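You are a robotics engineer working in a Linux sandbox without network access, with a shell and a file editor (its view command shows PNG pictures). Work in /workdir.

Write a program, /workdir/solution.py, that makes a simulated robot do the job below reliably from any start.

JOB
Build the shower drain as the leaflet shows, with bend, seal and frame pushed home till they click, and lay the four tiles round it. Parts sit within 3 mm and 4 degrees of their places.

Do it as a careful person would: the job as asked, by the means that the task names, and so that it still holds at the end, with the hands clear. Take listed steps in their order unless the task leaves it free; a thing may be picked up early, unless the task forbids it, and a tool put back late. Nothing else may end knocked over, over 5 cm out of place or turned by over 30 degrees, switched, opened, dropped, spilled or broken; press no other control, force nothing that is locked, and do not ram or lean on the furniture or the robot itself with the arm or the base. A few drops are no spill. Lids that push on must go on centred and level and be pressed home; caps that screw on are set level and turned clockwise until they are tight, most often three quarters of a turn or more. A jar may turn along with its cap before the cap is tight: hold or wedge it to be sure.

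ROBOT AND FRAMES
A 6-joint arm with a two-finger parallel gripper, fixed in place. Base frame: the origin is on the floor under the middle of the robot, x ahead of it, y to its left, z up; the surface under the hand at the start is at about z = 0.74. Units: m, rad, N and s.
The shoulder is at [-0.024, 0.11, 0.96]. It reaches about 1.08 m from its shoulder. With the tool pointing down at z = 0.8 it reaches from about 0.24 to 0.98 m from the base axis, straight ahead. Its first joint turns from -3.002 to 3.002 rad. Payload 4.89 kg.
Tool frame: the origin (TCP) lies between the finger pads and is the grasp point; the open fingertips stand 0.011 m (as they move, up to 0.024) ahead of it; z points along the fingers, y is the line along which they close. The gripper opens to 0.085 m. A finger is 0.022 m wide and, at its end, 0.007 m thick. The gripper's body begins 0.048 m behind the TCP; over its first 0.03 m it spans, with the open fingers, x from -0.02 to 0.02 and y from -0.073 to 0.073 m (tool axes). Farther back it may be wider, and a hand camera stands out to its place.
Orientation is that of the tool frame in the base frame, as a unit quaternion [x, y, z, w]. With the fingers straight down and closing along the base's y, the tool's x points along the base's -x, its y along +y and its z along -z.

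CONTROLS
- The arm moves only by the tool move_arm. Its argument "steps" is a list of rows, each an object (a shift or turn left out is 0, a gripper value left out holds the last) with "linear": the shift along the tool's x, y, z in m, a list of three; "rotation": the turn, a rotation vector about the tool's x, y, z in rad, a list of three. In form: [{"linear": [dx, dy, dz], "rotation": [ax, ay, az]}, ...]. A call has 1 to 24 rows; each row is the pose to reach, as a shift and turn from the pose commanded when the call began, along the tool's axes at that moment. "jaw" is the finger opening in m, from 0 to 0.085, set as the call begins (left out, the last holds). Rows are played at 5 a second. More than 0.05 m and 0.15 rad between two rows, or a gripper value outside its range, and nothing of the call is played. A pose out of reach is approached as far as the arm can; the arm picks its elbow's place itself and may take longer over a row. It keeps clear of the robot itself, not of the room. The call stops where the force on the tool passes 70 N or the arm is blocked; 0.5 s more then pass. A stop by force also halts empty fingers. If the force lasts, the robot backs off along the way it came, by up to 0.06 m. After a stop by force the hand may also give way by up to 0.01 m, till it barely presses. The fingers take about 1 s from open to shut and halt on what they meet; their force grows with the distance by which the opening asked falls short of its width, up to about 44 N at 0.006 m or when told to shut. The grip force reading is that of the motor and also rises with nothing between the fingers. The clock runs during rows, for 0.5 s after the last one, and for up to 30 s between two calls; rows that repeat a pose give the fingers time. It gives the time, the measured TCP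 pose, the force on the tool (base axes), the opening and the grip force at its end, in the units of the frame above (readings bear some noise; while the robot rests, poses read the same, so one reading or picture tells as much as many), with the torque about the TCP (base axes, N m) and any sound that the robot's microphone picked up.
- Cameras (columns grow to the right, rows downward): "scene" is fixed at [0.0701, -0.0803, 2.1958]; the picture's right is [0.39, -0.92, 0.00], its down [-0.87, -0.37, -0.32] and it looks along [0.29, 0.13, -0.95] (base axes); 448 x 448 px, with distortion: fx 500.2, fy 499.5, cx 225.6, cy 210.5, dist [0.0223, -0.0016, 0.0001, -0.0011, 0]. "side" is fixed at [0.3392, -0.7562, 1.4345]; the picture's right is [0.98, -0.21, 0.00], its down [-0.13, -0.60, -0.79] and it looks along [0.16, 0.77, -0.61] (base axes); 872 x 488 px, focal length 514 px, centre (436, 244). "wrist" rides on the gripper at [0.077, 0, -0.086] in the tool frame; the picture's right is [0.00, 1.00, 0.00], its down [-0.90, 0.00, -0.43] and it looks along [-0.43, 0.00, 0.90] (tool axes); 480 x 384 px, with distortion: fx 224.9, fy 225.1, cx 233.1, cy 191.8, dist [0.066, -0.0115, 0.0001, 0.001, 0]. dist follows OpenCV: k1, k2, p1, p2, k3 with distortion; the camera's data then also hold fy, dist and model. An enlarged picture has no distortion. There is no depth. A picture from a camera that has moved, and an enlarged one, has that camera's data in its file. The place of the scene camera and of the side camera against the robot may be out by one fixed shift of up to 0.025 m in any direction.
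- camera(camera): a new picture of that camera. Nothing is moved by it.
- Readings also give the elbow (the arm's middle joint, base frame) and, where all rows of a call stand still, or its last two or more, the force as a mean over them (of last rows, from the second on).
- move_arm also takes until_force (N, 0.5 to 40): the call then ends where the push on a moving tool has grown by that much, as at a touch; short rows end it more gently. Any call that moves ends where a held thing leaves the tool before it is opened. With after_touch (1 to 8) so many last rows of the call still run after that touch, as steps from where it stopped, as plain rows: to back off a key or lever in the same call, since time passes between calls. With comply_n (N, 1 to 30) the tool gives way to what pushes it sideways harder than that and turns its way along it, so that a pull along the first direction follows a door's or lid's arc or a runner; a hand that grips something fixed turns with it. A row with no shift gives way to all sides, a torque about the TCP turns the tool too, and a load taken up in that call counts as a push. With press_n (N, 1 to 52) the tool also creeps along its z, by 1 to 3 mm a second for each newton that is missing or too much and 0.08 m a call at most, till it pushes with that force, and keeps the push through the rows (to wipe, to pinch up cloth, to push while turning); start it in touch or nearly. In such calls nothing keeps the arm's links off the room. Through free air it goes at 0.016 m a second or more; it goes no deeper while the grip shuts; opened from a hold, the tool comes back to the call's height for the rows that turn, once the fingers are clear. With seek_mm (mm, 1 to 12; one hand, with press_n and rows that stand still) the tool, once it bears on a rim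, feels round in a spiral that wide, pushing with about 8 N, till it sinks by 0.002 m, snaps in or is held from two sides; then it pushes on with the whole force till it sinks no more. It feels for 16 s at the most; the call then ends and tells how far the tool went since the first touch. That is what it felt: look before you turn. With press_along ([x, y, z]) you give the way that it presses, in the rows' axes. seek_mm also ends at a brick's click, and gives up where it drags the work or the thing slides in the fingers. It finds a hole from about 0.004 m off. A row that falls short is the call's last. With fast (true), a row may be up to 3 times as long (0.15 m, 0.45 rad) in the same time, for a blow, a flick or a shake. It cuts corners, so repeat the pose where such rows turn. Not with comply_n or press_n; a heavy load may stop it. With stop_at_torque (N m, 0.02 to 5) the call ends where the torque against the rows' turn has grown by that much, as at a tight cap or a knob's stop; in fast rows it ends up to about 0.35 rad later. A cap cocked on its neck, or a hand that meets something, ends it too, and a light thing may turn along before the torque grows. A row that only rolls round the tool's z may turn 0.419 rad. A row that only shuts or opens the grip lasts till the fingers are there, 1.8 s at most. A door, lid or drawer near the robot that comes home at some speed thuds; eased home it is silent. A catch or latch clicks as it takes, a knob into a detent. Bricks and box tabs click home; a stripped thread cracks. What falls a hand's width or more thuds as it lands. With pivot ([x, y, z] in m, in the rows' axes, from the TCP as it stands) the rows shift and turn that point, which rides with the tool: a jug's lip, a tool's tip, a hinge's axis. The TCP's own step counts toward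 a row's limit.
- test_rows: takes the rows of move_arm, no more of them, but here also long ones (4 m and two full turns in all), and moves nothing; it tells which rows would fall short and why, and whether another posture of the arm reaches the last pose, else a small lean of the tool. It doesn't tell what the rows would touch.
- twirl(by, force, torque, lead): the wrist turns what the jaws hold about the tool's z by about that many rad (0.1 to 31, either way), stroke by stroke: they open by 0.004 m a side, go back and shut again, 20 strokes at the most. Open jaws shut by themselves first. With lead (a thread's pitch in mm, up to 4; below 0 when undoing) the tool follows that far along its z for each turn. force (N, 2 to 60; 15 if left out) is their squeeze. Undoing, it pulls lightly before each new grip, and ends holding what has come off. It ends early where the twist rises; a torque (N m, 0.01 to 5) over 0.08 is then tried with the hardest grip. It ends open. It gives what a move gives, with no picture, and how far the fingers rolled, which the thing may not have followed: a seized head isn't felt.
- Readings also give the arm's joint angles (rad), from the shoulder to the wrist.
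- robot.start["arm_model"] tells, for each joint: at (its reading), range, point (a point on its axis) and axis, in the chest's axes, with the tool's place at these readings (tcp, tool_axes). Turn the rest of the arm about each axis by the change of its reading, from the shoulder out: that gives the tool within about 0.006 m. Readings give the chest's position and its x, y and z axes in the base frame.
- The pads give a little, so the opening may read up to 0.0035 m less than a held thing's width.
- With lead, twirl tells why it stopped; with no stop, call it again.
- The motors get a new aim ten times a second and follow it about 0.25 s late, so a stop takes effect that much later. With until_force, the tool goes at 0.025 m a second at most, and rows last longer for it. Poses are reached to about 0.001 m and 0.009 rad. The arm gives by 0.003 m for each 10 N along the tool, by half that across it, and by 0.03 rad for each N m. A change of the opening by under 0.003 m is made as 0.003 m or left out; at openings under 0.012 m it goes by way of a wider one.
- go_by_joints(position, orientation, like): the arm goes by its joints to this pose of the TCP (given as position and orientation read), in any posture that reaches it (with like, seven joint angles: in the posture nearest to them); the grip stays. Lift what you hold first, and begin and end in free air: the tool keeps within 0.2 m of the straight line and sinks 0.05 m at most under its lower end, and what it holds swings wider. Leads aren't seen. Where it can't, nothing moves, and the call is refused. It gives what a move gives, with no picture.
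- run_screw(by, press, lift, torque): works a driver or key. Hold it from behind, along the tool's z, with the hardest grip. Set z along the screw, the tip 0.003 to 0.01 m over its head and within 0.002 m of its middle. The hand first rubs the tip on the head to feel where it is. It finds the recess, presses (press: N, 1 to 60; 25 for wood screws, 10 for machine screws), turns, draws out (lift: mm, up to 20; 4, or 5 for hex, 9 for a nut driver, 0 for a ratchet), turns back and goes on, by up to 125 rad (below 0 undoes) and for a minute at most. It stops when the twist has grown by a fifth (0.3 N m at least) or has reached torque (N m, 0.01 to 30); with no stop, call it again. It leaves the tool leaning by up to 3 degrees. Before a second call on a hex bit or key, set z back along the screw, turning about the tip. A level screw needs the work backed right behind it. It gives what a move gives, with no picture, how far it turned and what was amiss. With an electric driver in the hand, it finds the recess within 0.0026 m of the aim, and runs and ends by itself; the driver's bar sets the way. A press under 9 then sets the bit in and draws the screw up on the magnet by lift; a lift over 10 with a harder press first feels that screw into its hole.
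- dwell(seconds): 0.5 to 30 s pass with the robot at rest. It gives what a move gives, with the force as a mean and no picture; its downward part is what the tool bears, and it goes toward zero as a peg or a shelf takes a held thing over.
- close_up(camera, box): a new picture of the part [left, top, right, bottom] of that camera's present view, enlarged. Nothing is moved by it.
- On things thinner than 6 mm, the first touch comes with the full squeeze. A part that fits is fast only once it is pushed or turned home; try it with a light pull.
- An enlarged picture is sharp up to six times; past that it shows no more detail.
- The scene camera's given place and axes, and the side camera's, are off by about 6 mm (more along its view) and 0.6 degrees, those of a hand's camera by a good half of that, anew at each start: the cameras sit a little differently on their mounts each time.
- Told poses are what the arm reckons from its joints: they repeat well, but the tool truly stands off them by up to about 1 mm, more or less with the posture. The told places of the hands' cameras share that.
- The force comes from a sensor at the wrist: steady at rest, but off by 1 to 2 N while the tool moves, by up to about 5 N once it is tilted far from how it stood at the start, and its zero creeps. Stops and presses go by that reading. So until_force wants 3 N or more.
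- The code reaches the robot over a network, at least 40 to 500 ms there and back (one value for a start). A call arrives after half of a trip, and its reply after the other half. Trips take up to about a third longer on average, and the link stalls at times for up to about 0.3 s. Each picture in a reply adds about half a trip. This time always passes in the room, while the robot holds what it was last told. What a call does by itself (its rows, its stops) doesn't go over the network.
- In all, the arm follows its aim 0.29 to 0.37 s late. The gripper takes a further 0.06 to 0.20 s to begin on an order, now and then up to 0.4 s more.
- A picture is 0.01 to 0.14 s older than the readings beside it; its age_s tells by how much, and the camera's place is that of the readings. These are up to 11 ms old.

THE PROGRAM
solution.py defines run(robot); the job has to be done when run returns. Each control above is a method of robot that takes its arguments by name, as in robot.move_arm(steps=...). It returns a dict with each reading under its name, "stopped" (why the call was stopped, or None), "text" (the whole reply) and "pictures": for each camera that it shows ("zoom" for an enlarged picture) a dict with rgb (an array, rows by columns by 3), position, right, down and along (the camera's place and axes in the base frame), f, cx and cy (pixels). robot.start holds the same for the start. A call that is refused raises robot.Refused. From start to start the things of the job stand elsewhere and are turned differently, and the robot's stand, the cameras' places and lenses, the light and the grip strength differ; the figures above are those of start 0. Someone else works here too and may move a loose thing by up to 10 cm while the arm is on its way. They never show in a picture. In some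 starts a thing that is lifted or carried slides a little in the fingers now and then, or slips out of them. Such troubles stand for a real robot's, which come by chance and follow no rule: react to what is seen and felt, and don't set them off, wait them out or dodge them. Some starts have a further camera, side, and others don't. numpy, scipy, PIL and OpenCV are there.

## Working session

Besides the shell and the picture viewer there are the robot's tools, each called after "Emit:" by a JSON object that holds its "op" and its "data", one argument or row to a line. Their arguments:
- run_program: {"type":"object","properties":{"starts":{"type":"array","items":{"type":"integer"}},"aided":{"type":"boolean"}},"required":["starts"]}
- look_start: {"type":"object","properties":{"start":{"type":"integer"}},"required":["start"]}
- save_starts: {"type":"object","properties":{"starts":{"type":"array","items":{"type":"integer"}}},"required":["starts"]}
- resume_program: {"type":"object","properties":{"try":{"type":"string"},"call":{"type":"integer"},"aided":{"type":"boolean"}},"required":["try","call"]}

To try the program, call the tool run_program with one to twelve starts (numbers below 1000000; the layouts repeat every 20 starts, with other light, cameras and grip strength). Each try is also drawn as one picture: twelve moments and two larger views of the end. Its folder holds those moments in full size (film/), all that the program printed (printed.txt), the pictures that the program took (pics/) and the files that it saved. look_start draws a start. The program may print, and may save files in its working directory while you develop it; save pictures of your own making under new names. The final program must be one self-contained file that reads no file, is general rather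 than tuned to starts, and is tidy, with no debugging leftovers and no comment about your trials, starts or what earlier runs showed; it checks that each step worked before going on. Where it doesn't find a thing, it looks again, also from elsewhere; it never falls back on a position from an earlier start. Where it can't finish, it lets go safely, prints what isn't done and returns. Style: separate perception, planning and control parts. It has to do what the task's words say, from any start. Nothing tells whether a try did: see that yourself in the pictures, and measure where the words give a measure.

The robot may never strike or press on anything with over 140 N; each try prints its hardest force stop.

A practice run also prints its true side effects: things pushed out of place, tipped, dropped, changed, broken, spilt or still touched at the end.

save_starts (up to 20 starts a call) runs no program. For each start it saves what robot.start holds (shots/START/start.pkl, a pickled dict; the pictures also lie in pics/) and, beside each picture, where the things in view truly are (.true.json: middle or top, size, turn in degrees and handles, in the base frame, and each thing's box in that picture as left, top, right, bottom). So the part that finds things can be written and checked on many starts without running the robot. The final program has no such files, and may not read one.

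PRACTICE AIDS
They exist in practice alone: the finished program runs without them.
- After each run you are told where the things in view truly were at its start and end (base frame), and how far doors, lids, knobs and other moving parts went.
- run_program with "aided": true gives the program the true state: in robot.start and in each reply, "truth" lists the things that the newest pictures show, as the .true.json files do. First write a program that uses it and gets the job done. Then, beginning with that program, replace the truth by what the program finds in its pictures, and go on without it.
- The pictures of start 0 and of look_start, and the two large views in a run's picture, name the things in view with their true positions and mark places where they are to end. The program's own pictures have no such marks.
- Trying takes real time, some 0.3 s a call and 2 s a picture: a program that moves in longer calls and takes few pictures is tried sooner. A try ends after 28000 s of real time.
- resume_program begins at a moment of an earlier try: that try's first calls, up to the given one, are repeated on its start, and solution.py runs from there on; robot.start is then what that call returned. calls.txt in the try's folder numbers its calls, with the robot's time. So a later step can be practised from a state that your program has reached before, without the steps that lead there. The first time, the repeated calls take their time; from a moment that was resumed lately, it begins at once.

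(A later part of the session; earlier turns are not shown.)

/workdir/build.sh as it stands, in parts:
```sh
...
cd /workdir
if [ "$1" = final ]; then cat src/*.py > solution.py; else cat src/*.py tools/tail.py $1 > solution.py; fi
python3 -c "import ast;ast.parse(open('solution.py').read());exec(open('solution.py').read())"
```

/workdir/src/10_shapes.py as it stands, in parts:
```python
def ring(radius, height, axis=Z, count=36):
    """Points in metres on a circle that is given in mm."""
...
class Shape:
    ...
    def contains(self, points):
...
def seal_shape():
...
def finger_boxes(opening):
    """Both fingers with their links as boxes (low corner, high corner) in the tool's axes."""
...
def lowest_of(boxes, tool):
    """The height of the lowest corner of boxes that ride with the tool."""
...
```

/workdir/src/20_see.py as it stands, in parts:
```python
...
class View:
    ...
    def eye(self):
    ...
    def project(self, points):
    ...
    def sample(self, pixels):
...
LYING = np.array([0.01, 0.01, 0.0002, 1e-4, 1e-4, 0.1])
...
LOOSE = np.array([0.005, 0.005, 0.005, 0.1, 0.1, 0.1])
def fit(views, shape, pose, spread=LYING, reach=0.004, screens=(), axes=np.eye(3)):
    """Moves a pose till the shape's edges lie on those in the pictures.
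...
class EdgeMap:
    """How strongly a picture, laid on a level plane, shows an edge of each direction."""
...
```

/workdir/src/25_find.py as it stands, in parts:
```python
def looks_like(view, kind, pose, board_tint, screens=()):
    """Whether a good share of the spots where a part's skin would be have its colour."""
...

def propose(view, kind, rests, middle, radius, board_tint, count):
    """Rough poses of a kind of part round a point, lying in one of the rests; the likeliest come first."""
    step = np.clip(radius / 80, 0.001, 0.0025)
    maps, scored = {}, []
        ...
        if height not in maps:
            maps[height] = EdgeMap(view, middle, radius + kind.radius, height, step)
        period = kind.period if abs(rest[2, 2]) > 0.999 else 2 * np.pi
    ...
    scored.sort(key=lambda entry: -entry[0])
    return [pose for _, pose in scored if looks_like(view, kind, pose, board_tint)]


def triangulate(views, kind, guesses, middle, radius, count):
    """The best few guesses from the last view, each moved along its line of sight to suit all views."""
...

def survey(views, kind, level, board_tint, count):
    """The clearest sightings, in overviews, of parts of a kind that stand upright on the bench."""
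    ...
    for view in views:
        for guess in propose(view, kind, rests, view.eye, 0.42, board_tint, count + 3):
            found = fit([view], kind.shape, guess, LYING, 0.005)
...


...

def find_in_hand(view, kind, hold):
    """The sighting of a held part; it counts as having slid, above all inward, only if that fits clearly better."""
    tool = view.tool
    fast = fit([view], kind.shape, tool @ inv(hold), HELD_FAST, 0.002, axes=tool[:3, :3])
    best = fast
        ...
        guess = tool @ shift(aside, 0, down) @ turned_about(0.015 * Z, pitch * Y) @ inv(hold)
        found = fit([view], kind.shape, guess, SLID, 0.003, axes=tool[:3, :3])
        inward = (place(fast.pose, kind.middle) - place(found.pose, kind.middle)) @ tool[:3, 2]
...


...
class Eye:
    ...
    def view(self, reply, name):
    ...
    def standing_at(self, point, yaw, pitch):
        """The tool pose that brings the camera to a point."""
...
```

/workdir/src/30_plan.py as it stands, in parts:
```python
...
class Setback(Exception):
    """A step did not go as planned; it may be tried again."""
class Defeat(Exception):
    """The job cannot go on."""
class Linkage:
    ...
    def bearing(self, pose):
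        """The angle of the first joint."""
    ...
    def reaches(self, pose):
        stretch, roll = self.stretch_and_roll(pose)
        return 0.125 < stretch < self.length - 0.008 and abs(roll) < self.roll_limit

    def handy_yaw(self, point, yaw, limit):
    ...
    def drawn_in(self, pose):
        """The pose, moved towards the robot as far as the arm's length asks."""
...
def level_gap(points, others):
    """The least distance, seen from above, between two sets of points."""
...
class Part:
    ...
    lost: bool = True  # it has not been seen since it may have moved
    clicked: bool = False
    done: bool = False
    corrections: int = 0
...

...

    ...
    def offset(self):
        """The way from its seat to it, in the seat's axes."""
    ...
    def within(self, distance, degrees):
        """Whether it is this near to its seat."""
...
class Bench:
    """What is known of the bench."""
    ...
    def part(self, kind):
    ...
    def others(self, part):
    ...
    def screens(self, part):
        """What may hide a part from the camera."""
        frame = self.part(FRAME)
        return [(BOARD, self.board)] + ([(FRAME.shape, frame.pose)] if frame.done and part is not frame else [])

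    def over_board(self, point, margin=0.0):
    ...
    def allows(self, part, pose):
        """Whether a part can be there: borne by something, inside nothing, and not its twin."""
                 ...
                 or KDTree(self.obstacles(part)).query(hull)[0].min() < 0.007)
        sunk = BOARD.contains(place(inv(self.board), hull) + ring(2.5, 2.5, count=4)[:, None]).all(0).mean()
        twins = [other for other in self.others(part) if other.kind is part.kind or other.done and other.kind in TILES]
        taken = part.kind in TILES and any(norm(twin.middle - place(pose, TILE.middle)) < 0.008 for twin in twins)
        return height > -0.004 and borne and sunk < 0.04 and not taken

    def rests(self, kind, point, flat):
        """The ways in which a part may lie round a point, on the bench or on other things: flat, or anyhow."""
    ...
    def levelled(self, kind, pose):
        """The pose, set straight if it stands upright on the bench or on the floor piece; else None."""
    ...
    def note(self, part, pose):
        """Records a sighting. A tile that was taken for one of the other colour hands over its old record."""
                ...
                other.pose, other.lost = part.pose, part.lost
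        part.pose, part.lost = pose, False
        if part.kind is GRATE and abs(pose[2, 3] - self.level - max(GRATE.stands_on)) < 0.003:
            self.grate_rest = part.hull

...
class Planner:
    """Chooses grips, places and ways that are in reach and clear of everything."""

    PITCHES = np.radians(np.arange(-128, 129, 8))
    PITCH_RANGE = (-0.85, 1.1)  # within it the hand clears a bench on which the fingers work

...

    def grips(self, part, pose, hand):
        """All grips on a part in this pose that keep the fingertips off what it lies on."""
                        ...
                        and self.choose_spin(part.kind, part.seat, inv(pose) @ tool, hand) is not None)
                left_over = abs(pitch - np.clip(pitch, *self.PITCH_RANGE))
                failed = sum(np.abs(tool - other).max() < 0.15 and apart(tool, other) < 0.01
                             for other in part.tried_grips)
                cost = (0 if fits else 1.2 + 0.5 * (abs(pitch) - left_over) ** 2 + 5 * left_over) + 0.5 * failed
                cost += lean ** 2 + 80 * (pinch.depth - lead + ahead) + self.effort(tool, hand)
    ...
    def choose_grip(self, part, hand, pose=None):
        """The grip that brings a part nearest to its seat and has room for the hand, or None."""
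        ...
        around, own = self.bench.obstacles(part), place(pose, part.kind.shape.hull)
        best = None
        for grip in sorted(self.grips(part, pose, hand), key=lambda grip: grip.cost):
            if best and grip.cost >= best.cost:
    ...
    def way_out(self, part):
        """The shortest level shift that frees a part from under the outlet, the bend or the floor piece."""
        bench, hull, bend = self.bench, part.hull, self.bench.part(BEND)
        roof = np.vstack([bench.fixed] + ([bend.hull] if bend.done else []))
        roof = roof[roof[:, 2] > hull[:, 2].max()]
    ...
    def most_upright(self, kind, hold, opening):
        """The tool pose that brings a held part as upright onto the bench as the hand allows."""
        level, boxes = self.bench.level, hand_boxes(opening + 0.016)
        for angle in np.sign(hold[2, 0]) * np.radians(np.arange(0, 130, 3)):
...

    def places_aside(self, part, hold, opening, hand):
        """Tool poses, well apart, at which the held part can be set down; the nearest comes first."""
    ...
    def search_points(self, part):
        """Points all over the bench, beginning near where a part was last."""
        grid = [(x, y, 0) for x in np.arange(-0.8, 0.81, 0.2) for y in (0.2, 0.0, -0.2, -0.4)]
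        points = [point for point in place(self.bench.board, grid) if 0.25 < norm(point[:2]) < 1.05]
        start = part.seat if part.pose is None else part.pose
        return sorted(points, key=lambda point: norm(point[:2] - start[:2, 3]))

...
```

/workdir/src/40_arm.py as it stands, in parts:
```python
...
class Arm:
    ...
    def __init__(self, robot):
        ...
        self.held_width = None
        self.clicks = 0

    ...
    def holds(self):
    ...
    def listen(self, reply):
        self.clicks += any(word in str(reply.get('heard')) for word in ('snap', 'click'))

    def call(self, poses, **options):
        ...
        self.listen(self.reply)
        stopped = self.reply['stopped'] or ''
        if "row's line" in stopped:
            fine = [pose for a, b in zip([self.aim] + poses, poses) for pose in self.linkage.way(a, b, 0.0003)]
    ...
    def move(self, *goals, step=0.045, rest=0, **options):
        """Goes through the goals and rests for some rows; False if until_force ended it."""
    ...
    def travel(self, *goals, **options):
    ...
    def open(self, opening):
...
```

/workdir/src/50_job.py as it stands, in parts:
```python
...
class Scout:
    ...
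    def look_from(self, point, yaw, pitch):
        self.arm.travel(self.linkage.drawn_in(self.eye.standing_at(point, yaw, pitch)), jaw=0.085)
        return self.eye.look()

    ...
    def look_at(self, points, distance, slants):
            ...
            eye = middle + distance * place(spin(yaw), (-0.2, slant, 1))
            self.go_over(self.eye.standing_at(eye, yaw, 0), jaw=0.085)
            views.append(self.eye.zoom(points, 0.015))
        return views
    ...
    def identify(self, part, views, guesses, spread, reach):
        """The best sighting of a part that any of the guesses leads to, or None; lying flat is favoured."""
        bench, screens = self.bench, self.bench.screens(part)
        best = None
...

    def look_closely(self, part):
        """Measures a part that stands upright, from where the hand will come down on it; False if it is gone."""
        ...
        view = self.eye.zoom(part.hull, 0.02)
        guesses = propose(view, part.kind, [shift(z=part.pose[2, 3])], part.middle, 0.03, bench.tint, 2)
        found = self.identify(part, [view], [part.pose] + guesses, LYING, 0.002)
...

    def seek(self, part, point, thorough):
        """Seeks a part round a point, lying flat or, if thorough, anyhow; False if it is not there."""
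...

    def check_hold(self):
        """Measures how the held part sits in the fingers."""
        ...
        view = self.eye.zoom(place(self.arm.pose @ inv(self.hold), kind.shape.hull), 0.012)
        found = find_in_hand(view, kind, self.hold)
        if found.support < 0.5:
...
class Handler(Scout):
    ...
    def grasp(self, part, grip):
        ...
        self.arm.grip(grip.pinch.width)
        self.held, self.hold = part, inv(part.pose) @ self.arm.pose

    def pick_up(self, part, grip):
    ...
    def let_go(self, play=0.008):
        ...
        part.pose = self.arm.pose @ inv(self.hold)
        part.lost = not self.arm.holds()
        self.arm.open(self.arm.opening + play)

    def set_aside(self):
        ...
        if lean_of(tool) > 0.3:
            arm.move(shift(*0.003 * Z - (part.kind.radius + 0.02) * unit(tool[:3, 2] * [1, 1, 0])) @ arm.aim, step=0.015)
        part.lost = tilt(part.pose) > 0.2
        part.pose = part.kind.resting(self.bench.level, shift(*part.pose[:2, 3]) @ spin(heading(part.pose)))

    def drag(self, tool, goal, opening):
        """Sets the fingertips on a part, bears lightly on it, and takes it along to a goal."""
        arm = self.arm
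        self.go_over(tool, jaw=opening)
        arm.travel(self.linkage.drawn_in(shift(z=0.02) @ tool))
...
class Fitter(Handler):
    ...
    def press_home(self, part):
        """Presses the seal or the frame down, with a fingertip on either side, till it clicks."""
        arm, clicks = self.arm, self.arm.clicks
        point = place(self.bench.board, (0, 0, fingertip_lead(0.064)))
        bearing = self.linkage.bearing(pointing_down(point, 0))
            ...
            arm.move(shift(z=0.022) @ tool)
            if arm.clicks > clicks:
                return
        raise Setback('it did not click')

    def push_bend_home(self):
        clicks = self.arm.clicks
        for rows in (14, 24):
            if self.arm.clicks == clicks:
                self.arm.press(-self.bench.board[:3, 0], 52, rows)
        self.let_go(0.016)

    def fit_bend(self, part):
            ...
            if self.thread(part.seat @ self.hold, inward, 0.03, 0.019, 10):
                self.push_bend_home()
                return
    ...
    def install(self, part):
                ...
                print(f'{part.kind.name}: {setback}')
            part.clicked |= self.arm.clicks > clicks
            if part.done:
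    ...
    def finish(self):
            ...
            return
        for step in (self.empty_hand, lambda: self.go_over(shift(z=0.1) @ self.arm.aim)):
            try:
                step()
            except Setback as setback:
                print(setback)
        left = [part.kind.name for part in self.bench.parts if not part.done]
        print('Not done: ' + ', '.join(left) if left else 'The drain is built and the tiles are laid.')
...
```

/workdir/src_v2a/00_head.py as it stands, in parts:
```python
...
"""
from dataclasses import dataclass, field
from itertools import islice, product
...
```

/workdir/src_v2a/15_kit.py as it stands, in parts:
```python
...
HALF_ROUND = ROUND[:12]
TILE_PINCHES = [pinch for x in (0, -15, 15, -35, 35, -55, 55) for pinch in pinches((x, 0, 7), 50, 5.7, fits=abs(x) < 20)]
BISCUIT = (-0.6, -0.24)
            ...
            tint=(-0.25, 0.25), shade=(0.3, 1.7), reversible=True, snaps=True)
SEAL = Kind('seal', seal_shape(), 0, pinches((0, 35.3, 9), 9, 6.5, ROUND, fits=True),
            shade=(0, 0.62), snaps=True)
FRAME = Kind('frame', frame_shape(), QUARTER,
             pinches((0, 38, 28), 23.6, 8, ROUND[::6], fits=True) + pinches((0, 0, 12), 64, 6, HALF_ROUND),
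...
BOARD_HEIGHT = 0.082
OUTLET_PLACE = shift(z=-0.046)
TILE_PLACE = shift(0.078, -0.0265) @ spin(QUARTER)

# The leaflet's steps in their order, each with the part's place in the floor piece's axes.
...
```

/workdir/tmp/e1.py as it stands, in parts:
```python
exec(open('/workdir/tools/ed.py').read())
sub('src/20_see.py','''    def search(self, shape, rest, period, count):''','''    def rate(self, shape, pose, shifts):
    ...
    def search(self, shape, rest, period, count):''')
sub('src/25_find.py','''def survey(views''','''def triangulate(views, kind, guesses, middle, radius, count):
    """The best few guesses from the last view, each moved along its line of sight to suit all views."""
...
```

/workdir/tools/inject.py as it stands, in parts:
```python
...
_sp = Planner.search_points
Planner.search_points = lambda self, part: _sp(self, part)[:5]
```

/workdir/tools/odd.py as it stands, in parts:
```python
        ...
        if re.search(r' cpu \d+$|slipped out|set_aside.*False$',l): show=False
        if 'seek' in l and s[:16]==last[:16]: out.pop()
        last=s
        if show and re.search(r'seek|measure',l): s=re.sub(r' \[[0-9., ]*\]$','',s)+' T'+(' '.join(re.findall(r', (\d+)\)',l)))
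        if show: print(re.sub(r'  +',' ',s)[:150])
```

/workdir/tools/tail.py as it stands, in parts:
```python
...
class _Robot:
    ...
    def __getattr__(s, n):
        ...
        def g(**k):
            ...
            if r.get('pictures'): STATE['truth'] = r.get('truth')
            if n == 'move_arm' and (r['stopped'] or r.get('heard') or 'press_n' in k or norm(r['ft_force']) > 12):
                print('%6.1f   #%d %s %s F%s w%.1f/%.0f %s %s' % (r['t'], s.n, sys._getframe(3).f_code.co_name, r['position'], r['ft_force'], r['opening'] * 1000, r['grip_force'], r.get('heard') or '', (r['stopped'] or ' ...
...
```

```bash
cd /workdir; cat > tmp/m.py <<'E'
import sys; sys.argv=['x']; __name__='x'
exec(open('/workdir/tmp/b1.py').read())
I=[]
for k in (25,40,17,18):
    c=cases[k]; s,part,views=setup(c); kind=part.kind; b=s.bench; p=c['point']; T=np.array(c['truth']['centre'])
    G=propose(views[-1],kind,b.rests(kind,p,kind in TILES),p,0.15,b.tint,3)
    print(k,len(G),[i for i,g in enumerate(G) if norm(place(g,kind.middle)-T)<0.025][:10], 'bright',views[-1].brightness, views[-1].sample(views[-1].project(T)[None,None]), b.tint)
    G=triangulate(views,kind,G[:150],p,0.15,4); best=None
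    for g in G:
        f=fit(views,kind.shape,g,LOOSE,0.005,b.screens(part)); best=best or f
        print('  ',np.round((place(g,kind.middle)-T)*1000),round(np.degrees(tilt(g))),'->',np.round((place(f.pose,kind.middle)-T)*1000),round(np.degrees(tilt(f.pose))),round(f.support,2),b.allows(part,f.pose),[looks_like(v,kind,f.pose,b.tint,b.screens(part)) for v in views])
    I.append(overlay(views[-1],kind.shape,best.pose) if best else views[-1].rgb.astype(np.uint8))
sheet(I,cols=4,scale=0.8)
E
python3 tmp/m.py
```

```text
25 54 [0, 2, 3, 4, 5, 7, 8, 10, 11, 13] bright 124.0 [[[59.8438 69.7949 78.6875]]] 0.26235166
   [-2.  1.  6.] 15 -> [-3.  1.  5.] 12 0.5 True [np.True_, np.True_, np.True_]
   [-1.  2.  5.] 165 -> [-2.  1.  7.] 168 0.4 True [np.True_, np.True_, np.True_]
   [-2.  1.  1.] 30 -> [-1. -1.  1.] 30 0.42 False [np.True_, np.True_, np.True_]
   [-1.  2.  4.] 15 -> [-2.  1.  6.] 13 0.41 True [np.True_, np.True_, np.True_]
40 64 [0, 3, 4, 5, 6, 7, 8, 9, 10, 11] bright 114.0 [[[60.9375 60.5273 62.5   ]]] 0.06898716
   [-0.  1.  4.] 165 -> [ 0. -0.  5.] 170 0.48 True [np.True_, np.True_, np.True_]
   [-0.  1.  4.] 15 -> [ 1. -1.  3.] 10 0.47 True [np.True_, np.True_, np.True_]
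   [ 1. -1.  9.] 165 -> [-0.  0.  8.] 166 0.38 True [np.True_, np.True_, np.True_]
   [-1. -1. -1.] 150 -> [-1. -1. -0.] 150 0.38 False [np.True_, np.True_, np.True_]
17 2 [] bright 81.0 [[[105.      92.2188  79.2676]]] 0.12936729
   [  96. -222.   73.] 0 -> [  95. -225.   72.] 0 0.67 True [np.True_, np.True_, np.False_]
18 2 [] bright 79.0 [[[117.9004 129.085  144.9287]]] 0.12936729
   [-51.  -2.  -1.] 180 -> [-51.  -3.  -1.] 177 0.34 False [np.True_, np.True_, np.True_]
   [ 46. -14.  23.] 180 -> [ 47. -13.  16.] 177 0.25 True [np.True_, np.True_, np.True_]
```

View /workdir/tmp/a.png

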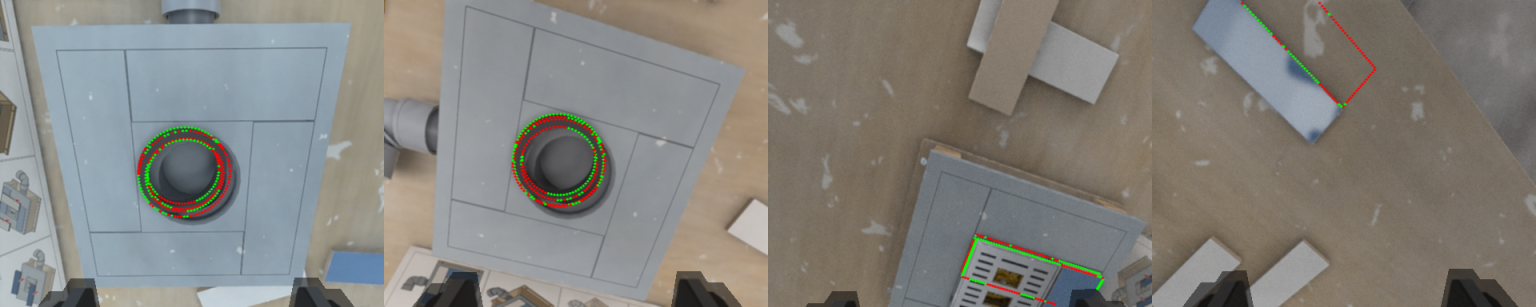

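```bash
cd /workdir && cat > tmp/e2.py <<'E'
exec(open('/workdir/tools/ed.py').read())
sub('src/00_head.py','from dataclasses','from contextlib import suppress\nfrom dataclasses')
# kit
sub('src/15_kit.py','''TILE_PINCHES = [pinch for x in (0, -15, 15, -35, 35, -55, 55) for pinch in pinches((x, 0, 7), 50, 5.7, fits=abs(x) < 20)]''',
'''TILE_PINCHES = [pinch for x, z in product((0, -15, 15, -35, 35, -55, 55), (7, 3))
                for pinch in pinches((x, 0, z), 50, 5.7, fits=abs(x) < 20 and z > 5)]''')
sub('src/15_kit.py','''SEAL = Kind('seal', seal_shape(), 0, pinches((0, 35.3, 9), 9, 6.5, ROUND, fits=True),
''','''SEAL = Kind('seal', seal_shape(), 0,
            pinches((0, 35.3, 9), 9, 6.5, ROUND, fits=True) + pinches((0, 35.3, 3), 9, 6.5, ROUND),
''')
sub('src/15_kit.py','''OUTLET_PLACE = shift(z=-0.046)
''','''OUTLET_PLACE = shift(z=-0.046)
SOCKETS_SWAPPED = turn(np.pi * unit(Y - X))  # turned over like this, the bend looks the same
''')
# find
sub('src/25_find.py','''def propose(view, kind, rests, middle, radius, board_tint, count):
    """Rough poses of a kind of part round a point, lying in one of the rests; the likeliest come first."""
''','''def propose(views, kind, rests, middle, radius, board_tint, count):
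    """Rough poses, in the last view, of a part that lies round a point in one of the rests; likeliest first."""
''')
sub('src/25_find.py','EdgeMap(view, middle, radius + kind.radius, height, step)','EdgeMap(views[-1], middle, radius + kind.radius, height, step)')
sub('src/25_find.py','''    return [pose for _, pose in scored if looks_like(view, kind, pose, board_tint)]
''','''    return list(islice((pose for _, pose in scored
                        if any(looks_like(view, kind, pose, board_tint) for view in views)), 150))
''')
sub('src/25_find.py','propose(view, kind, rests, view.eye','propose([view], kind, rests, view.eye')
sub('src/25_find.py','''def survey(views''','''def polish(views, shape, found, screens):
    """Fits again from poses round a sighting, for as long as that betters it."""
    for _ in range(4):
        if found.support > 0.85:
            break
        middle = place(found.pose, shape.points.mean(0))
        nudges = [turned_about(middle, axis) for axis in ring(120, 0, count=6)]
        best = max((fit(views, shape, shift(z=rise) @ nudge @ found.pose, LOOSE, 0.003, screens)
                    for nudge, rise in product(nudges, (-0.003, 0.003))), key=lambda other: other.support)
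        if best.support < found.support + 0.03:
            break
        found = best
    return found


def survey(views''')
sub('src/25_find.py','def find_in_hand(view, kind, hold):','def find_in_hand(view, kind, hold, screens):')
sub('src/25_find.py','HELD_FAST, 0.002, axes=tool[:3, :3])','HELD_FAST, 0.002, screens, tool[:3, :3])')
sub('src/25_find.py','SLID, 0.003, axes=tool[:3, :3])','SLID, 0.003, screens, tool[:3, :3])')
# plan
sub('src/30_plan.py','''        return 0.125 < stretch < self.length - 0.008 and abs(roll) < self.roll_limit
''','''        sideways = pose[:3, 2] @ spin(self.bearing(pose))[:3, 1]  # leaning far, the hand meets the forearm
        return 0.125 < stretch < self.length - 0.008 and abs(roll) < self.roll_limit and abs(sideways) < 0.65
''')
sub('src/30_plan.py','''    clicked: bool = False
''','''    upside_down: bool = False  # known to be so, though it does not show
    clicked: bool = False
''')
sub('src/30_plan.py','''        return [(BOARD, self.board)] + ([(FRAME.shape, frame.pose)] if frame.done and part is not frame else [])
''','''        fitted = [(FRAME.shape, frame.pose)] if frame.done and part is not frame else []
        return [(BOARD, self.board), (OUTLET, self.board @ OUTLET_PLACE)] + fitted
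''')
sub('src/30_plan.py','''        sunk = BOARD.contains(place(inv(self.board), hull) + ring(2.5, 2.5, count=4)[:, None]).all(0).mean()
''','''        sunk = BOARD.contains(place(inv(self.board), hull) + ring(2.5, 2.5, count=4)[:, None]).all(0).mean()
        probes = 0.003 * np.vstack([np.eye(3), -np.eye(3)])[:, None]
        pierced = any(part.kind.shape.contains(place(inv(pose), other.hull) + probes).all(0).any()
                      for other in self.others(part) if other.done)
''')
sub('src/30_plan.py','borne and sunk < 0.04 and not taken','borne and sunk < 0.04 and not pierced and not taken')
sub('src/30_plan.py','''        part.pose, part.lost = pose, False
''','''        if part.kind is BEND and (tilt(pose) > QUARTER) != part.upside_down:
            pose = pose @ SOCKETS_SWAPPED
        part.pose, part.lost = pose, False
''')
sub('src/30_plan.py','''                left_over = abs(pitch - np.clip(pitch, *self.PITCH_RANGE))
''','''                askew, left_over = lean_of(inv(pose) @ tool), self.tilt_left(inv(pose) @ tool)
''')
sub('src/30_plan.py','0.5 * (abs(pitch) - left_over) ** 2','0.5 * (askew - left_over) ** 2')
sub('src/30_plan.py','''    def grips(self, part, pose, hand):''','''    def tilt_left(self, hold):
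        """How far from upright a part with this hold stays when the hand leans as far as it may."""
        x, y, z = -hold[2, :3]
        pitch = np.clip(np.arctan2(-x, z), *self.PITCH_RANGE)
        side = np.clip(np.arctan2(y, np.hypot(x, z)), -0.3, 0.3)
        return np.arccos(min(1.0, (z * np.cos(pitch) - x * np.sin(pitch)) * np.cos(side) + y * np.sin(side)))

    def grips(self, part, pose, hand):''')
sub('src/30_plan.py','''        """The shortest level shift that frees a part from under the outlet, the bend or the floor piece."""
        bench, hull, bend = self.bench, part.hull, self.bench.part(BEND)
''','''        """The shortest level shift that frees a part from the outlet, the bend or the floor piece."""
        bench, hull, bend = self.bench, part.hull, self.bench.part(BEND)
        if part is bend and level_gap(hull, bench.outlet) < 0.004:
            return 0.04 * bench.board[:3, 0]
''')
s=open('/workdir/src/30_plan.py').read()
a=s.index("        level, boxes = self.bench.level, hand_boxes(opening + 0.016)"); b=s.index("    def places_aside")
s=s[:a]+'''        level, body = self.bench.level, hand_boxes(opening)[-4:]
        fingers = np.vstack([finger_boxes(opening), finger_boxes(opening + 0.016)])
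        for angle in np.arange(0, lean_of(hold) + 0.01, 0.05):
            pose = kind.resting(level, turn(angle * unit(np.cross(Z, hold[:3, 2]))))
            tool = shift(*-place(pose, kind.middle)[:2]) @ pose @ hold
            drop = max(level + 0.0005 - lowest_of(fingers, tool), 0)
            tool = shift(z=drop) @ tool
            if drop < 0.006 and lean_of(tool) < 1.2 and abs(tool[2, 1]) < 0.6 and lowest_of(body, tool) > level + 0.004:
                break
        return tool

'''+s[b:]
open('/workdir/src/30_plan.py','w').write(s)
# arm
sub('src/40_arm.py','''        stopped = self.reply['stopped'] or ''
''','''        stopped = self.reply['stopped'] or ('fell short' if 'out of reach' in self.reply['text'] else '')
''')
# job
sub('src/50_job.py','''        self.arm.travel(self.linkage.drawn_in(self.eye.standing_at(point, yaw, pitch)), jaw=0.085)
''','''        with suppress(Setback):  # a picture from short of that point serves as well
            self.arm.travel(self.linkage.drawn_in(self.eye.standing_at(point, yaw, pitch)), jaw=0.085)
''')
sub('src/50_job.py','''            self.go_over(self.eye.standing_at(eye, yaw, 0), jaw=0.085)
''','''            with suppress(Setback):
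                self.go_over(self.eye.standing_at(eye, yaw, 0), jaw=0.085)
''')
s=open('/workdir/src/50_job.py').read()
a=s.index("        best = None\n        for guess in guesses:"); b=s.index("    def look_closely")
s=s[:a]+'''        fits = [fit(views, shape, guess, spread, reach, screens) for guess in guesses]
        fits.sort(key=lambda found: -found.support)
        best = None
        for rank, found in enumerate(fits):
            if spread is LOOSE and rank < 2 and found.support > 0.3 and not (best and best.support > 0.85):
                found = polish(views, shape, found, screens)
            if spread is LOOSE and (level := bench.levelled(part.kind, found.pose)) is not None:
                flat = fit(views, shape, level, LYING, 0.002, screens)
                found = flat if flat.support > found.support - 0.15 else found
            if (found.support > (best.support if best else 0.55) and bench.allows(part, found.pose)
                    and any(looks_like(view, part.kind, found.pose, bench.tint, screens) for view in views)):
                best = found
        return best

'''+s[b:]
s=s.replace("bench, screens = self.bench, self.bench.screens(part)","bench, shape, screens = self.bench, part.kind.shape, self.bench.screens(part)")
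a=s.index("    def seek(self"); b=s.index("    def check_hold")
s=s[:a]+'''    def spot(self, part, views, point):
        """The sighting of a part that lies round a point, flat or else anyhow; None if there is none."""
        bench, kind = self.bench, part.kind
        found = None
        for flat in (True, False):
            if found is None or found.support < 0.85:
                rough = propose(views, kind, bench.rests(kind, point, flat), point, 0.15, bench.tint, 3)
                guesses = triangulate(views, kind, rough, point, 0.15, 6) + ([found.pose] if found else [])
                found = self.identify(part, views, guesses, LOOSE, 0.005)
        return found

    def seek(self, part, point):
        """Seeks a part round a point; False if it is not there."""
        point = np.r_[point[:2], self.bench.level + 0.04]
        found = self.spot(part, self.look_at(point + ring(170, 0), 0.3, (0.3, -0.3, 0)), point)
        return found is not None and found.support > 0.65 and self.measure(part, found.pose)

    def locate(self, part):
        """Finds a part where it was, else near there, else anywhere on the bench."""
        if not part.lost:
            stands_free = self.bench.levelled(part.kind, part.pose) is not None and not part.within(0.03, 20)
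            if (stands_free and self.look_closely(part)) or self.measure(part, part.pose):
                return
        if not any(self.seek(part, point) for point in self.planner.search_points(part)):
            raise Defeat(f'the {part.kind.name} was not found')

'''+s[b:]
s=s.replace("guesses = propose(view, part.kind","guesses = propose([view], part.kind")
s=s.replace("find_in_hand(view, kind, self.hold)","find_in_hand(view, kind, self.hold, self.bench.screens(self.held))")
open('/workdir/src/50_job.py','w').write(s)
sub('src/30_plan.py','''        """Points all over the bench, beginning near where a part was last."""''','''        """Points all over the bench, beginning where a part was last."""''')
sub('src/30_plan.py','''        start = part.seat if part.pose is None else part.pose
        return sorted(points, key=lambda point: norm(point[:2] - start[:2, 3]))''','''        start = part.seat[:3, 3] if part.pose is None else part.middle
        return sorted([start] + points, key=lambda point: norm((point - start)[:2]))''')
sub('src/50_job.py','''            arm.move(shift(*0.003 * Z - (part.kind.radius + 0.02) * unit(tool[:3, 2] * [1, 1, 0])) @ arm.aim, step=0.015)
''','''            back = -tool[:3, 2] * [1, 1, 0]
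            back = unit(back - (back @ tool[:3, 1]) * tool[:3, 1])
            arm.move(shift(*0.003 * Z + (part.kind.radius + 0.02) * back) @ arm.aim, step=0.015)
''')
sub('src/50_job.py','''    def push_bend_home(self):
        clicks = self.arm.clicks
        for rows in (14, 24):
            if self.arm.clicks == clicks:
                self.arm.press(-self.bench.board[:3, 0], 52, rows)
        self.let_go(0.016)
''','''    def push_bend_home(self, part):
        """Only one of the two like sockets locks on, so a bend that goes home in silence is to be turned over."""
        arm, outward = self.arm, self.bench.board[:3, 0]
        for rows in (14, 24):
            part.pose = arm.press(-outward, 52, rows) @ inv(self.hold)
            if part.clicked or arm.clicked:
                self.let_go(0.016)
                return
        went_home = part.offset[0] < 0.005
        arm.move(shift(*0.034 * outward) @ part.seat @ self.hold, step=0.004)
        self.set_aside()
        part.upside_down = went_home
        raise Setback('it did not click')
''')
s=open('/workdir/src/50_job.py').read()
s=s.replace("self.push_bend_home()","self.push_bend_home(part)")
open('/workdir/src/50_job.py','w').write(s)
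sub('src/50_job.py','''        arm, clicks = self.arm, self.arm.clicks
        point''','''        arm = self.arm
        point''')
sub('src/50_job.py',"            if arm.clicks > clicks:\n","            if arm.clicked:\n")
sub('src/50_job.py',"            clicks = self.arm.clicks\n            try","            self.arm.clicked = False\n            try")
sub('src/50_job.py',"part.clicked |= self.arm.clicks > clicks","part.clicked |= self.arm.clicked")
sub('src/40_arm.py',"self.clicks = 0","self.clicked = False")
sub('src/40_arm.py',"self.clicks += any","self.clicked |= any")
sub('src/50_job.py','''        for step in (self.empty_hand, lambda: self.go_over(shift(z=0.1) @ self.arm.aim)):
            try:
                step()
            except Setback as setback:
                print(setback)
''','''        for step in (self.empty_hand, self.put_down, lambda: self.go_over(shift(z=0.1) @ self.arm.aim)):
            with suppress(Setback):
                step()
''')
sub('src/50_job.py','''    def drag(self, tool, goal''','''    def put_down(self):
        """Sets what is held on whatever lies below the hand."""
        if self.held:
            self.arm.feel(shift(z=self.bench.level - self.arm.aim[2, 3]) @ self.arm.aim)
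            self.let_go()

    def drag(self, tool, goal''')
sub('tools/tail.py',"if n == 'move_arm' and (r['stopped'] or","if 'out of reach' in r['text']: print('SHORT #%d'%s.n, r['position'], r['joint angles'], r['text'].split('the arm can:')[1][:90].split('\\n')[0])\n            if n == 'move_arm' and (r['stopped'] or")
sub('tools/odd.py',"if 'seek' in l and s[:16]==last[:16]","if ('seek' in l or ' spot ' in l) and s[:16]==last[:16]")
sub('tools/odd.py',"r'seek|measure'","r'seek| spot |measure'")
sub('tools/inject.py',"_sp(self, part)[:5]","_sp(self, part)[:14]")
E
python3 tmp/e2.py && bash build.sh && cat > tmp/m.py <<'E'
exec(open('/workdir/tools/lg.py').read())
pl=Planner.__new__(Planner)
for p in (-2.2,-1,0,1,2.2): print(p,round(pl.tilt_left(pointing_down(ORIGIN,0.3,p)),2),round(abs(p-np.clip(p,*pl.PITCH_RANGE)),2))
for run,idx in (('016_start14',(50,51,53,54)),('016_start13',(30,31,34)),('016_start16',(29,30))):
    d=load(run)
    for i in idx:
        b,pl,part=bench_at(d,i); l=d['log'][i]; f=find_in_hand(vw(d,i),BEND,l['hold'],b.screens(part)); print(run,i,round(f.support,2),round(f.in_sight,2))
for run,i in (('016_start15',38),('016_start11',95),('016_start14',151),('016_start13',99),('016_start14',104),('016_start11',147),('016_start11',21)):
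    d=load(run); b,pl,part=bench_at(d,i); l=d['log'][i]; part.upside_down=i==21; b.note(part,l['result']); t0=time.time()
    g=pl.choose_grip(part,l['tool'])
    if g is None: print(run,'none'); continue
    hold=inv(part.pose)@g.tool; u=pl.most_upright(part.kind,hold,g.pinch.width)
    t=next(pl.places_aside(part,hold,g.pinch.width,g.tool),None)
    print(run,part.kind.name,'t%.0f cost %.1f lean %.0f -> lean %.0f tilt %.0f'%(np.degrees(tilt(part.pose)),g.cost,np.degrees(lean_of(g.tool)),np.degrees(lean_of(u)),np.degrees(tilt(u@inv(hold)))),None if t is None else t[:3,3],round(time.time()-t0))
E
python3 tmp/m.py; export OMP_NUM_THREADS=1 OPENBLAS_NUM_THREADS=1;  python3 tmp/b1.py cur 25 40 17 18 16 28 43 44
```

```text
-2.2 1.35 1.35
-1 0.15 0.15
0 0.0 0.0
1 0.0 0.0
2.2 1.1 1.1
016_start14 50 0.76 0.38
016_start14 51 0.65 0.23
016_start14 53 0.66 0.37
016_start14 54 0.59 0.22
016_start13 30 0.76 0.37
016_start13 31 0.71 0.21
016_start13 34 0.75 0.25
016_start16 29 0.72 0.42
016_start16 30 0.7 0.26
016_start15 bend t79 cost 2.6 lean 40 -> lean 48 tilt 0 [0.3683 0.3166 0.7716] 0
016_start11 seal t180 cost 9.6 lean 60 -> lean 54 tilt 66 [ 0.4993 -0.1988  0.7862] 1
016_start14 none
016_start13 frame t178 cost 8.4 lean 66 -> lean 58 tilt 54 [ 0.4517 -0.4856  0.7934] 0
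016_start14 dip tube t180 cost 8.3 lean 52 -> lean 68 tilt 60 [ 0.4052 -0.0994  0.7676] 0
016_start11 trap cup t86 cost 2.1 lean 38 -> lean 48 tilt 0 [ 0.5353 -0.1519  0.7711] 0
016_start11 bend t180 cost 9.4 lean 60 -> lean 66 tilt 54 [0.4225 0.4436 0.8052] 0
OK  25 016_start12 p33 seal near1 T21 -> 0.82 t21 err 1.0 cpu 28
OK  40 016_start13 p71 seal near1 T160 -> 0.82 t160 err 1.0 cpu 22
BAD 17 016_start11 p234 blue tile near1 T180 -> None err -1.0 cpu 74
OK  18 016_start11 p240 blue tile near1 T0 -> 0.83 t0 err 1.3 cpu 43
OK  16 016_start11 p225 blue tile near1 T0 -> 0.84 t7 err 3.5 cpu 59
OK  28 016_start12 p96 trap cup near0 T0 -> 0.56 t89 err 403.5 cpu 20
OK  43 016_start13 p100 frame near1 T0 -> 0.67 t0 err 0.0 cpu 47
OK  44 016_start13 p105 frame near1 T0 -> 0.69 t0 err 0.9 cpu 40
7 8 cpu mean 41.5
```

```bash
cd /workdir && cat > tmp/e3.py <<'E'
exec(open('/workdir/tools/ed.py').read())
sub('src/30_plan.py',"and abs(sideways) < 0.65","and sideways > -0.8")
sub('src/30_plan.py',"np.arange(-128, 129, 8)","np.r_[-128:129:8, 180]")
sub('src/30_plan.py','''        for angle in np.arange(0, lean_of(hold) + 0.01, 0.05):
            pose = kind.resting(level, turn(angle * unit(np.cross(Z, hold[:3, 2]))))''','''        axis = unit(np.cross(Z, hold[:3, 2]) + 1e-6 * X)
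        for angle in np.minimum(np.r_[0:1.35:0.05, np.pi], lean_of(hold)):
            pose = kind.resting(level, turn(angle * axis))''')
sub('src/30_plan.py','''        """The tool pose that brings a held part as upright onto the bench as the hand allows."""''','''        """The tool pose that sets a held part on the bench upright, or so that it tips upright, if it can."""''')
sub('src/50_job.py','''        self.held, self.hold = part, inv(part.pose) @ self.arm.pose
''','''        self.held, self.hold = part, inv(part.pose) @ self.arm.pose
''')
sub('src/50_job.py','''        part.lost = not self.arm.holds()
''','''        part.lost = not self.arm.holds()
        part.upside_down &= tilt(part.pose) > QUARTER
''')
E
python3 tmp/e3.py; cat > tools/flip.py <<'E'

# ---- development only: turns parts over on purpose, by telling the program that they lie upside down
_note = Bench.note; _FL = set()
def _note2(self, part, pose):
    if part.kind in FLIP and part.kind not in _FL and sys._getframe(1).f_code.co_name == 'look_closely':
        _FL.add(part.kind); print('INJECT flip', part.kind.name)
        if part.kind is BEND: part.upside_down = True
        else: pose = pose @ turned_about(part.kind.middle, np.pi * X)
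    _note(self, part, pose)
Bench.note = _note2
FLIP = (BEND, SEAL, BLUE_TILE, WHITE_TILE)
E
bash build.sh tools/flip.py
```

```text
(no output)
```

Emit:
{"op": "run_program", "data": {
  "starts": [17,18,19],
  "aided": true
}}

```text
start 17: the program ran to its end; ended at 303 s after 147 calls; force stops 0; side effects: fd bend is still touched; picture: runs/018_start17/film.png
truly, at the start (base frame, m): trap cup middle [0.626, -0.397, 0.772], turned 31.0 degrees; dip tube middle [0.708, -0.162, 0.761], turned -4.0 degrees; hair sieve middle [0.391, -0.267, 0.746], turned -118.0 degrees; drain grate middle [0.473, -0.441, 0.76], turned -66.0 degrees; blue floor tile middle [0.432, 0.457, 0.745], turned 180.0 degrees; white floor tile middle [0.512, 0.27, 0.745], turned 6.0 degrees; blue floor tile middle [0.336, 0.029, 0.745], turned -174.0 degrees; white floor tile middle [0.451, 0.371, 0.745], turned -2.0 degrees; waste bend middle [0.503, 0.572, 0.765], turned 35.0 degrees; lip seal middle [0.374, -0.063, 0.746], turned -2.0 degrees; drain frame middle [0.542, -0.275, 0.76], turned 175.0 degrees; grate rest middle [0.473, -0.441, 0.749], turned -66.0 degrees; rose cover middle [0.468, -0.545, 0.745], turned -90.0 degrees
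truly, at the end (base frame, m): trap cup middle [0.626, -0.397, 0.772], turned 31.0 degrees; dip tube middle [0.681, -0.3, 0.761], turned -19.0 degrees; hair sieve middle [0.391, -0.267, 0.746], turned -118.0 degrees; drain grate middle [0.473, -0.441, 0.76], turned -66.0 degrees; blue floor tile middle [0.432, 0.457, 0.745], turned 180.0 degrees; white floor tile middle [0.512, 0.27, 0.745], turned 6.0 degrees; blue floor tile middle [0.336, 0.029, 0.745], turned -174.0 degrees; white floor tile middle [0.451, 0.371, 0.745], turned -2.0 degrees; waste bend middle [0.3, -0.4, 0.994], turned 155.0 degrees; lip seal middle [0.374, -0.063, 0.746], turned -2.0 degrees; drain frame middle [0.542, -0.275, 0.76], turned 175.0 degrees; grate rest middle [0.473, -0.441, 0.749], turned -66.0 degrees; rose cover middle [0.468, -0.545, 0.745], turned -90.0 degrees
truly, parts that move: panel lift winch crank turns from 0 (shut) to 4320 (open) degrees: -0 at the start, -0 to -0 on the way, -0 at the end
Not done: bend, seal, frame, trap cup, dip tube, sieve, grate, blue tile, blue tile, white tile, white tile

start 18: the program ran to its end; ended at 268 s after 104 calls; force stops 0; side effects: none; picture: runs/018_start18/film.png
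truly, at the start (base frame, m): trap cup middle [0.517, -0.136, 0.772], turned -47.0 degrees; dip tube middle [0.711, -0.369, 0.761], turned 80.0 degrees; hair sieve middle [0.835, -0.282, 0.746], turned 38.0 degrees; drain grate middle [0.629, -0.5, 0.76], turned -88.0 degrees; blue floor tile middle [0.413, 0.458, 0.745], turned -85.0 degrees; white floor tile middle [0.55, 0.187, 0.745], turned -23.0 degrees; blue floor tile middle [0.761, 0.252, 0.745], turned 92.0 degrees; white floor tile middle [0.534, 0.322, 0.745], turned 11.0 degrees; waste bend middle [0.567, 0.513, 0.765], turned 71.0 degrees; lip seal middle [0.511, 0.003, 0.746], turned -88.0 degrees; drain frame middle [0.567, -0.324, 0.76], turned -96.0 degrees
truly, at the end (base frame, m): trap cup middle [0.517, -0.136, 0.772], turned -47.0 degrees; dip tube middle [0.711, -0.369, 0.761], turned 80.0 degrees; hair sieve middle [0.835, -0.282, 0.746], turned 38.0 degrees; drain grate middle [0.629, -0.5, 0.76], turned -88.0 degrees; blue floor tile middle [0.413, 0.458, 0.745], turned -85.0 degrees; white floor tile middle [0.55, 0.187, 0.745], turned -23.0 degrees; blue floor tile middle [0.761, 0.252, 0.745], turned 92.0 degrees; white floor tile middle [0.534, 0.322, 0.745], turned 11.0 degrees; waste bend middle [0.412, -0.23, 0.765], turned -157.0 degrees; lip seal middle [0.511, 0.003, 0.746], turned -88.0 degrees; drain frame middle [0.567, -0.324, 0.76], turned -96.0 degrees; grate rest middle [0.629, -0.5, 0.749], turned -88.0 degrees; rose cover middle [0.568, -0.595, 0.745], turned -90.0 degrees
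truly, parts that move: panel lift winch crank turns from 0 (shut) to 4320 (open) degrees: -0 at the start, -0 to -0 on the way, -0 at the end
Not done: bend, seal, frame, trap cup, dip tube, sieve, grate, blue tile, blue tile, white tile, white tile

start 19: the program ran to its end; ended at 186 s after 67 calls; force stops 0; side effects: none; picture: runs/018_start19/film.png
truly, at the start (base frame, m): trap cup middle [0.827, -0.197, 0.772], turned -143.0 degrees; dip tube middle [0.474, -0.123, 0.761], turned 122.0 degrees; hair sieve middle [0.704, -0.359, 0.746], turned 98.0 degrees; drain grate middle [0.548, -0.345, 0.76], turned -106.0 degrees; blue floor tile middle [0.837, 0.476, 0.745], turned 179.0 degrees; white floor tile middle [0.671, 0.294, 0.745], turned -1.0 degrees; blue floor tile middle [0.589, 0.19, 0.745], turned 33.0 degrees; white floor tile middle [0.653, 0.401, 0.745], turned 1.0 degrees; waste bend middle [0.592, 0.55, 0.765], turned 77.0 degrees; lip seal middle [0.537, 0.001, 0.746], turned 159.0 degrees; drain frame middle [0.666, -0.182, 0.76], turned -78.0 degrees
truly, at the end (base frame, m): trap cup middle [0.54, -0.201, 0.772], turned -158.0 degrees; dip tube middle [0.474, -0.123, 0.761], turned 122.0 degrees; hair sieve middle [0.704, -0.359, 0.746], turned 98.0 degrees; drain grate middle [0.548, -0.345, 0.76], turned -106.0 degrees; blue floor tile middle [0.837, 0.476, 0.745], turned 179.0 degrees; white floor tile middle [0.671, 0.294, 0.745], turned -1.0 degrees; blue floor tile middle [0.589, 0.19, 0.745], turned 33.0 degrees; white floor tile middle [0.653, 0.401, 0.745], turned 1.0 degrees; waste bend middle [0.591, 0.554, 0.765], turned 81.0 degrees; lip seal middle [0.537, 0.001, 0.746], turned 159.0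 degrees; drain frame middle [0.666, -0.182, 0.76], turned -78.0 degrees
truly, parts that move: panel lift winch crank turns from 0 (shut) to 4320 (open) degrees: -0 at the start, -0 to -0 on the way, -0 at the end
Not done: bend, seal, frame, trap cup, dip tube, sieve, grate, blue tile, blue tile, white tile, white tile
```

```bash
cd /workdir && for s in 17 18 19; do echo == $s; grep -v "touch$\|take_stock" runs/018_start$s/log.txt | sed 's/ \[(\[.*//' | cut -c1-190 | uniq | tail -n 14; done
```

```text
== 17
 296.7 #142 p37 set_aside bend raised (304.2 -400.1 869.0 h24.2 t79.7) False
bend: the arm fell short
SHORT #143 [0.2991, -0.3649, 0.911] [-1.789, 0.042, 0.0, 2.777, 3.279, 0.742, 1.22]  row 1 (row 1: the arm would meet the robot's body; short by 0.002 m and 0.122 rad)
 297.9 #143 p37 set_aside bend raised (304.2 -400.0 869.0 h24.2 t79.7) False
bend: the arm fell short
SHORT #144 [0.2991, -0.3648, 0.911] [-1.789, 0.042, 0.0, 2.777, 3.279, 0.742, 1.22]  row 1 (row 1: the arm would meet the robot's body; short by 0.002 m and 0.122 rad)
 299.1 #144 p37 set_aside bend raised (304.2 -400.1 869.0 h24.2 t79.7) False
bend: the arm fell short
Stopping: the bend could not be fitted
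SHORT #145 [0.2991, -0.3648, 0.911] [-1.789, 0.042, 0.0, 2.777, 3.279, 0.742, 1.22]  row 1 (row 1: the arm would meet the robot's body; short by 0.002 m and 0.122 rad)
 300.3 #145 p37 set_aside bend raised (304.2 -400.0 869.0 h24.2 t79.7) False
SHORT #146 [0.2991, -0.3649, 0.911] [-1.789, 0.042, 0.0, 2.777, 3.279, 0.742, 1.22]  row 1 (row 1: the arm would meet the robot's body; short by 0.004 m and 0.0 rad)
Not done: bend, seal, frame, trap cup, dip tube, sieve, grate, blue tile, blue tile, white tile, white tile
real 324 s cpu 59 s
== 18
 231.0 #100 p29 set_aside bend raised (388.8 -240.0 786.0 h169.1 t179.9) False
bend: there is no free spot to set it down
 231.0 #100 p29 set_aside bend raised (388.8 -240.0 786.0 h169.1 t179.9) False
bend: there is no free spot to set it down
 231.0 #100 p29 set_aside bend raised (388.8 -240.0 786.0 h169.1 t179.9) False
bend: there is no free spot to set it down
 231.0 #100 p29 set_aside bend raised (388.8 -240.0 786.0 h169.1 t179.9) False
bend: there is no free spot to set it down
 231.0 #100 p29 set_aside bend raised (388.8 -240.0 786.0 h169.1 t179.9) False
bend: there is no free spot to set it down
Stopping: the bend could not be fitted
 231.0 #100 p29 set_aside bend raised (388.8 -240.0 786.0 h169.1 t179.9) False
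Not done: bend, seal, frame, trap cup, dip tube, sieve, grate, blue tile, blue tile, white tile, white tile
real 298 s cpu 77 s
== 19
 148.8 #63 p22 set_aside bend raised (586.5 527.0 785.6 h162.7 t179.9) False
bend: there is no free spot to set it down
 148.8 #63 p22 set_aside bend raised (586.5 527.0 785.6 h162.7 t179.9) False
bend: there is no free spot to set it down
 148.8 #63 p22 set_aside bend raised (586.5 527.0 785.6 h162.7 t179.9) False
bend: there is no free spot to set it down
 148.8 #63 p22 set_aside bend raised (586.5 527.0 785.6 h162.7 t179.9) False
bend: there is no free spot to set it down
 148.8 #63 p22 set_aside bend raised (586.5 527.0 785.6 h162.7 t179.9) False
bend: there is no free spot to set it down
Stopping: the bend could not be fitted
 148.8 #63 p22 set_aside bend raised (586.5 527.0 785.6 h162.7 t179.9) False
Not done: bend, seal, frame, trap cup, dip tube, sieve, grate, blue tile, blue tile, white tile, white tile
real 235 s cpu 82 s
```

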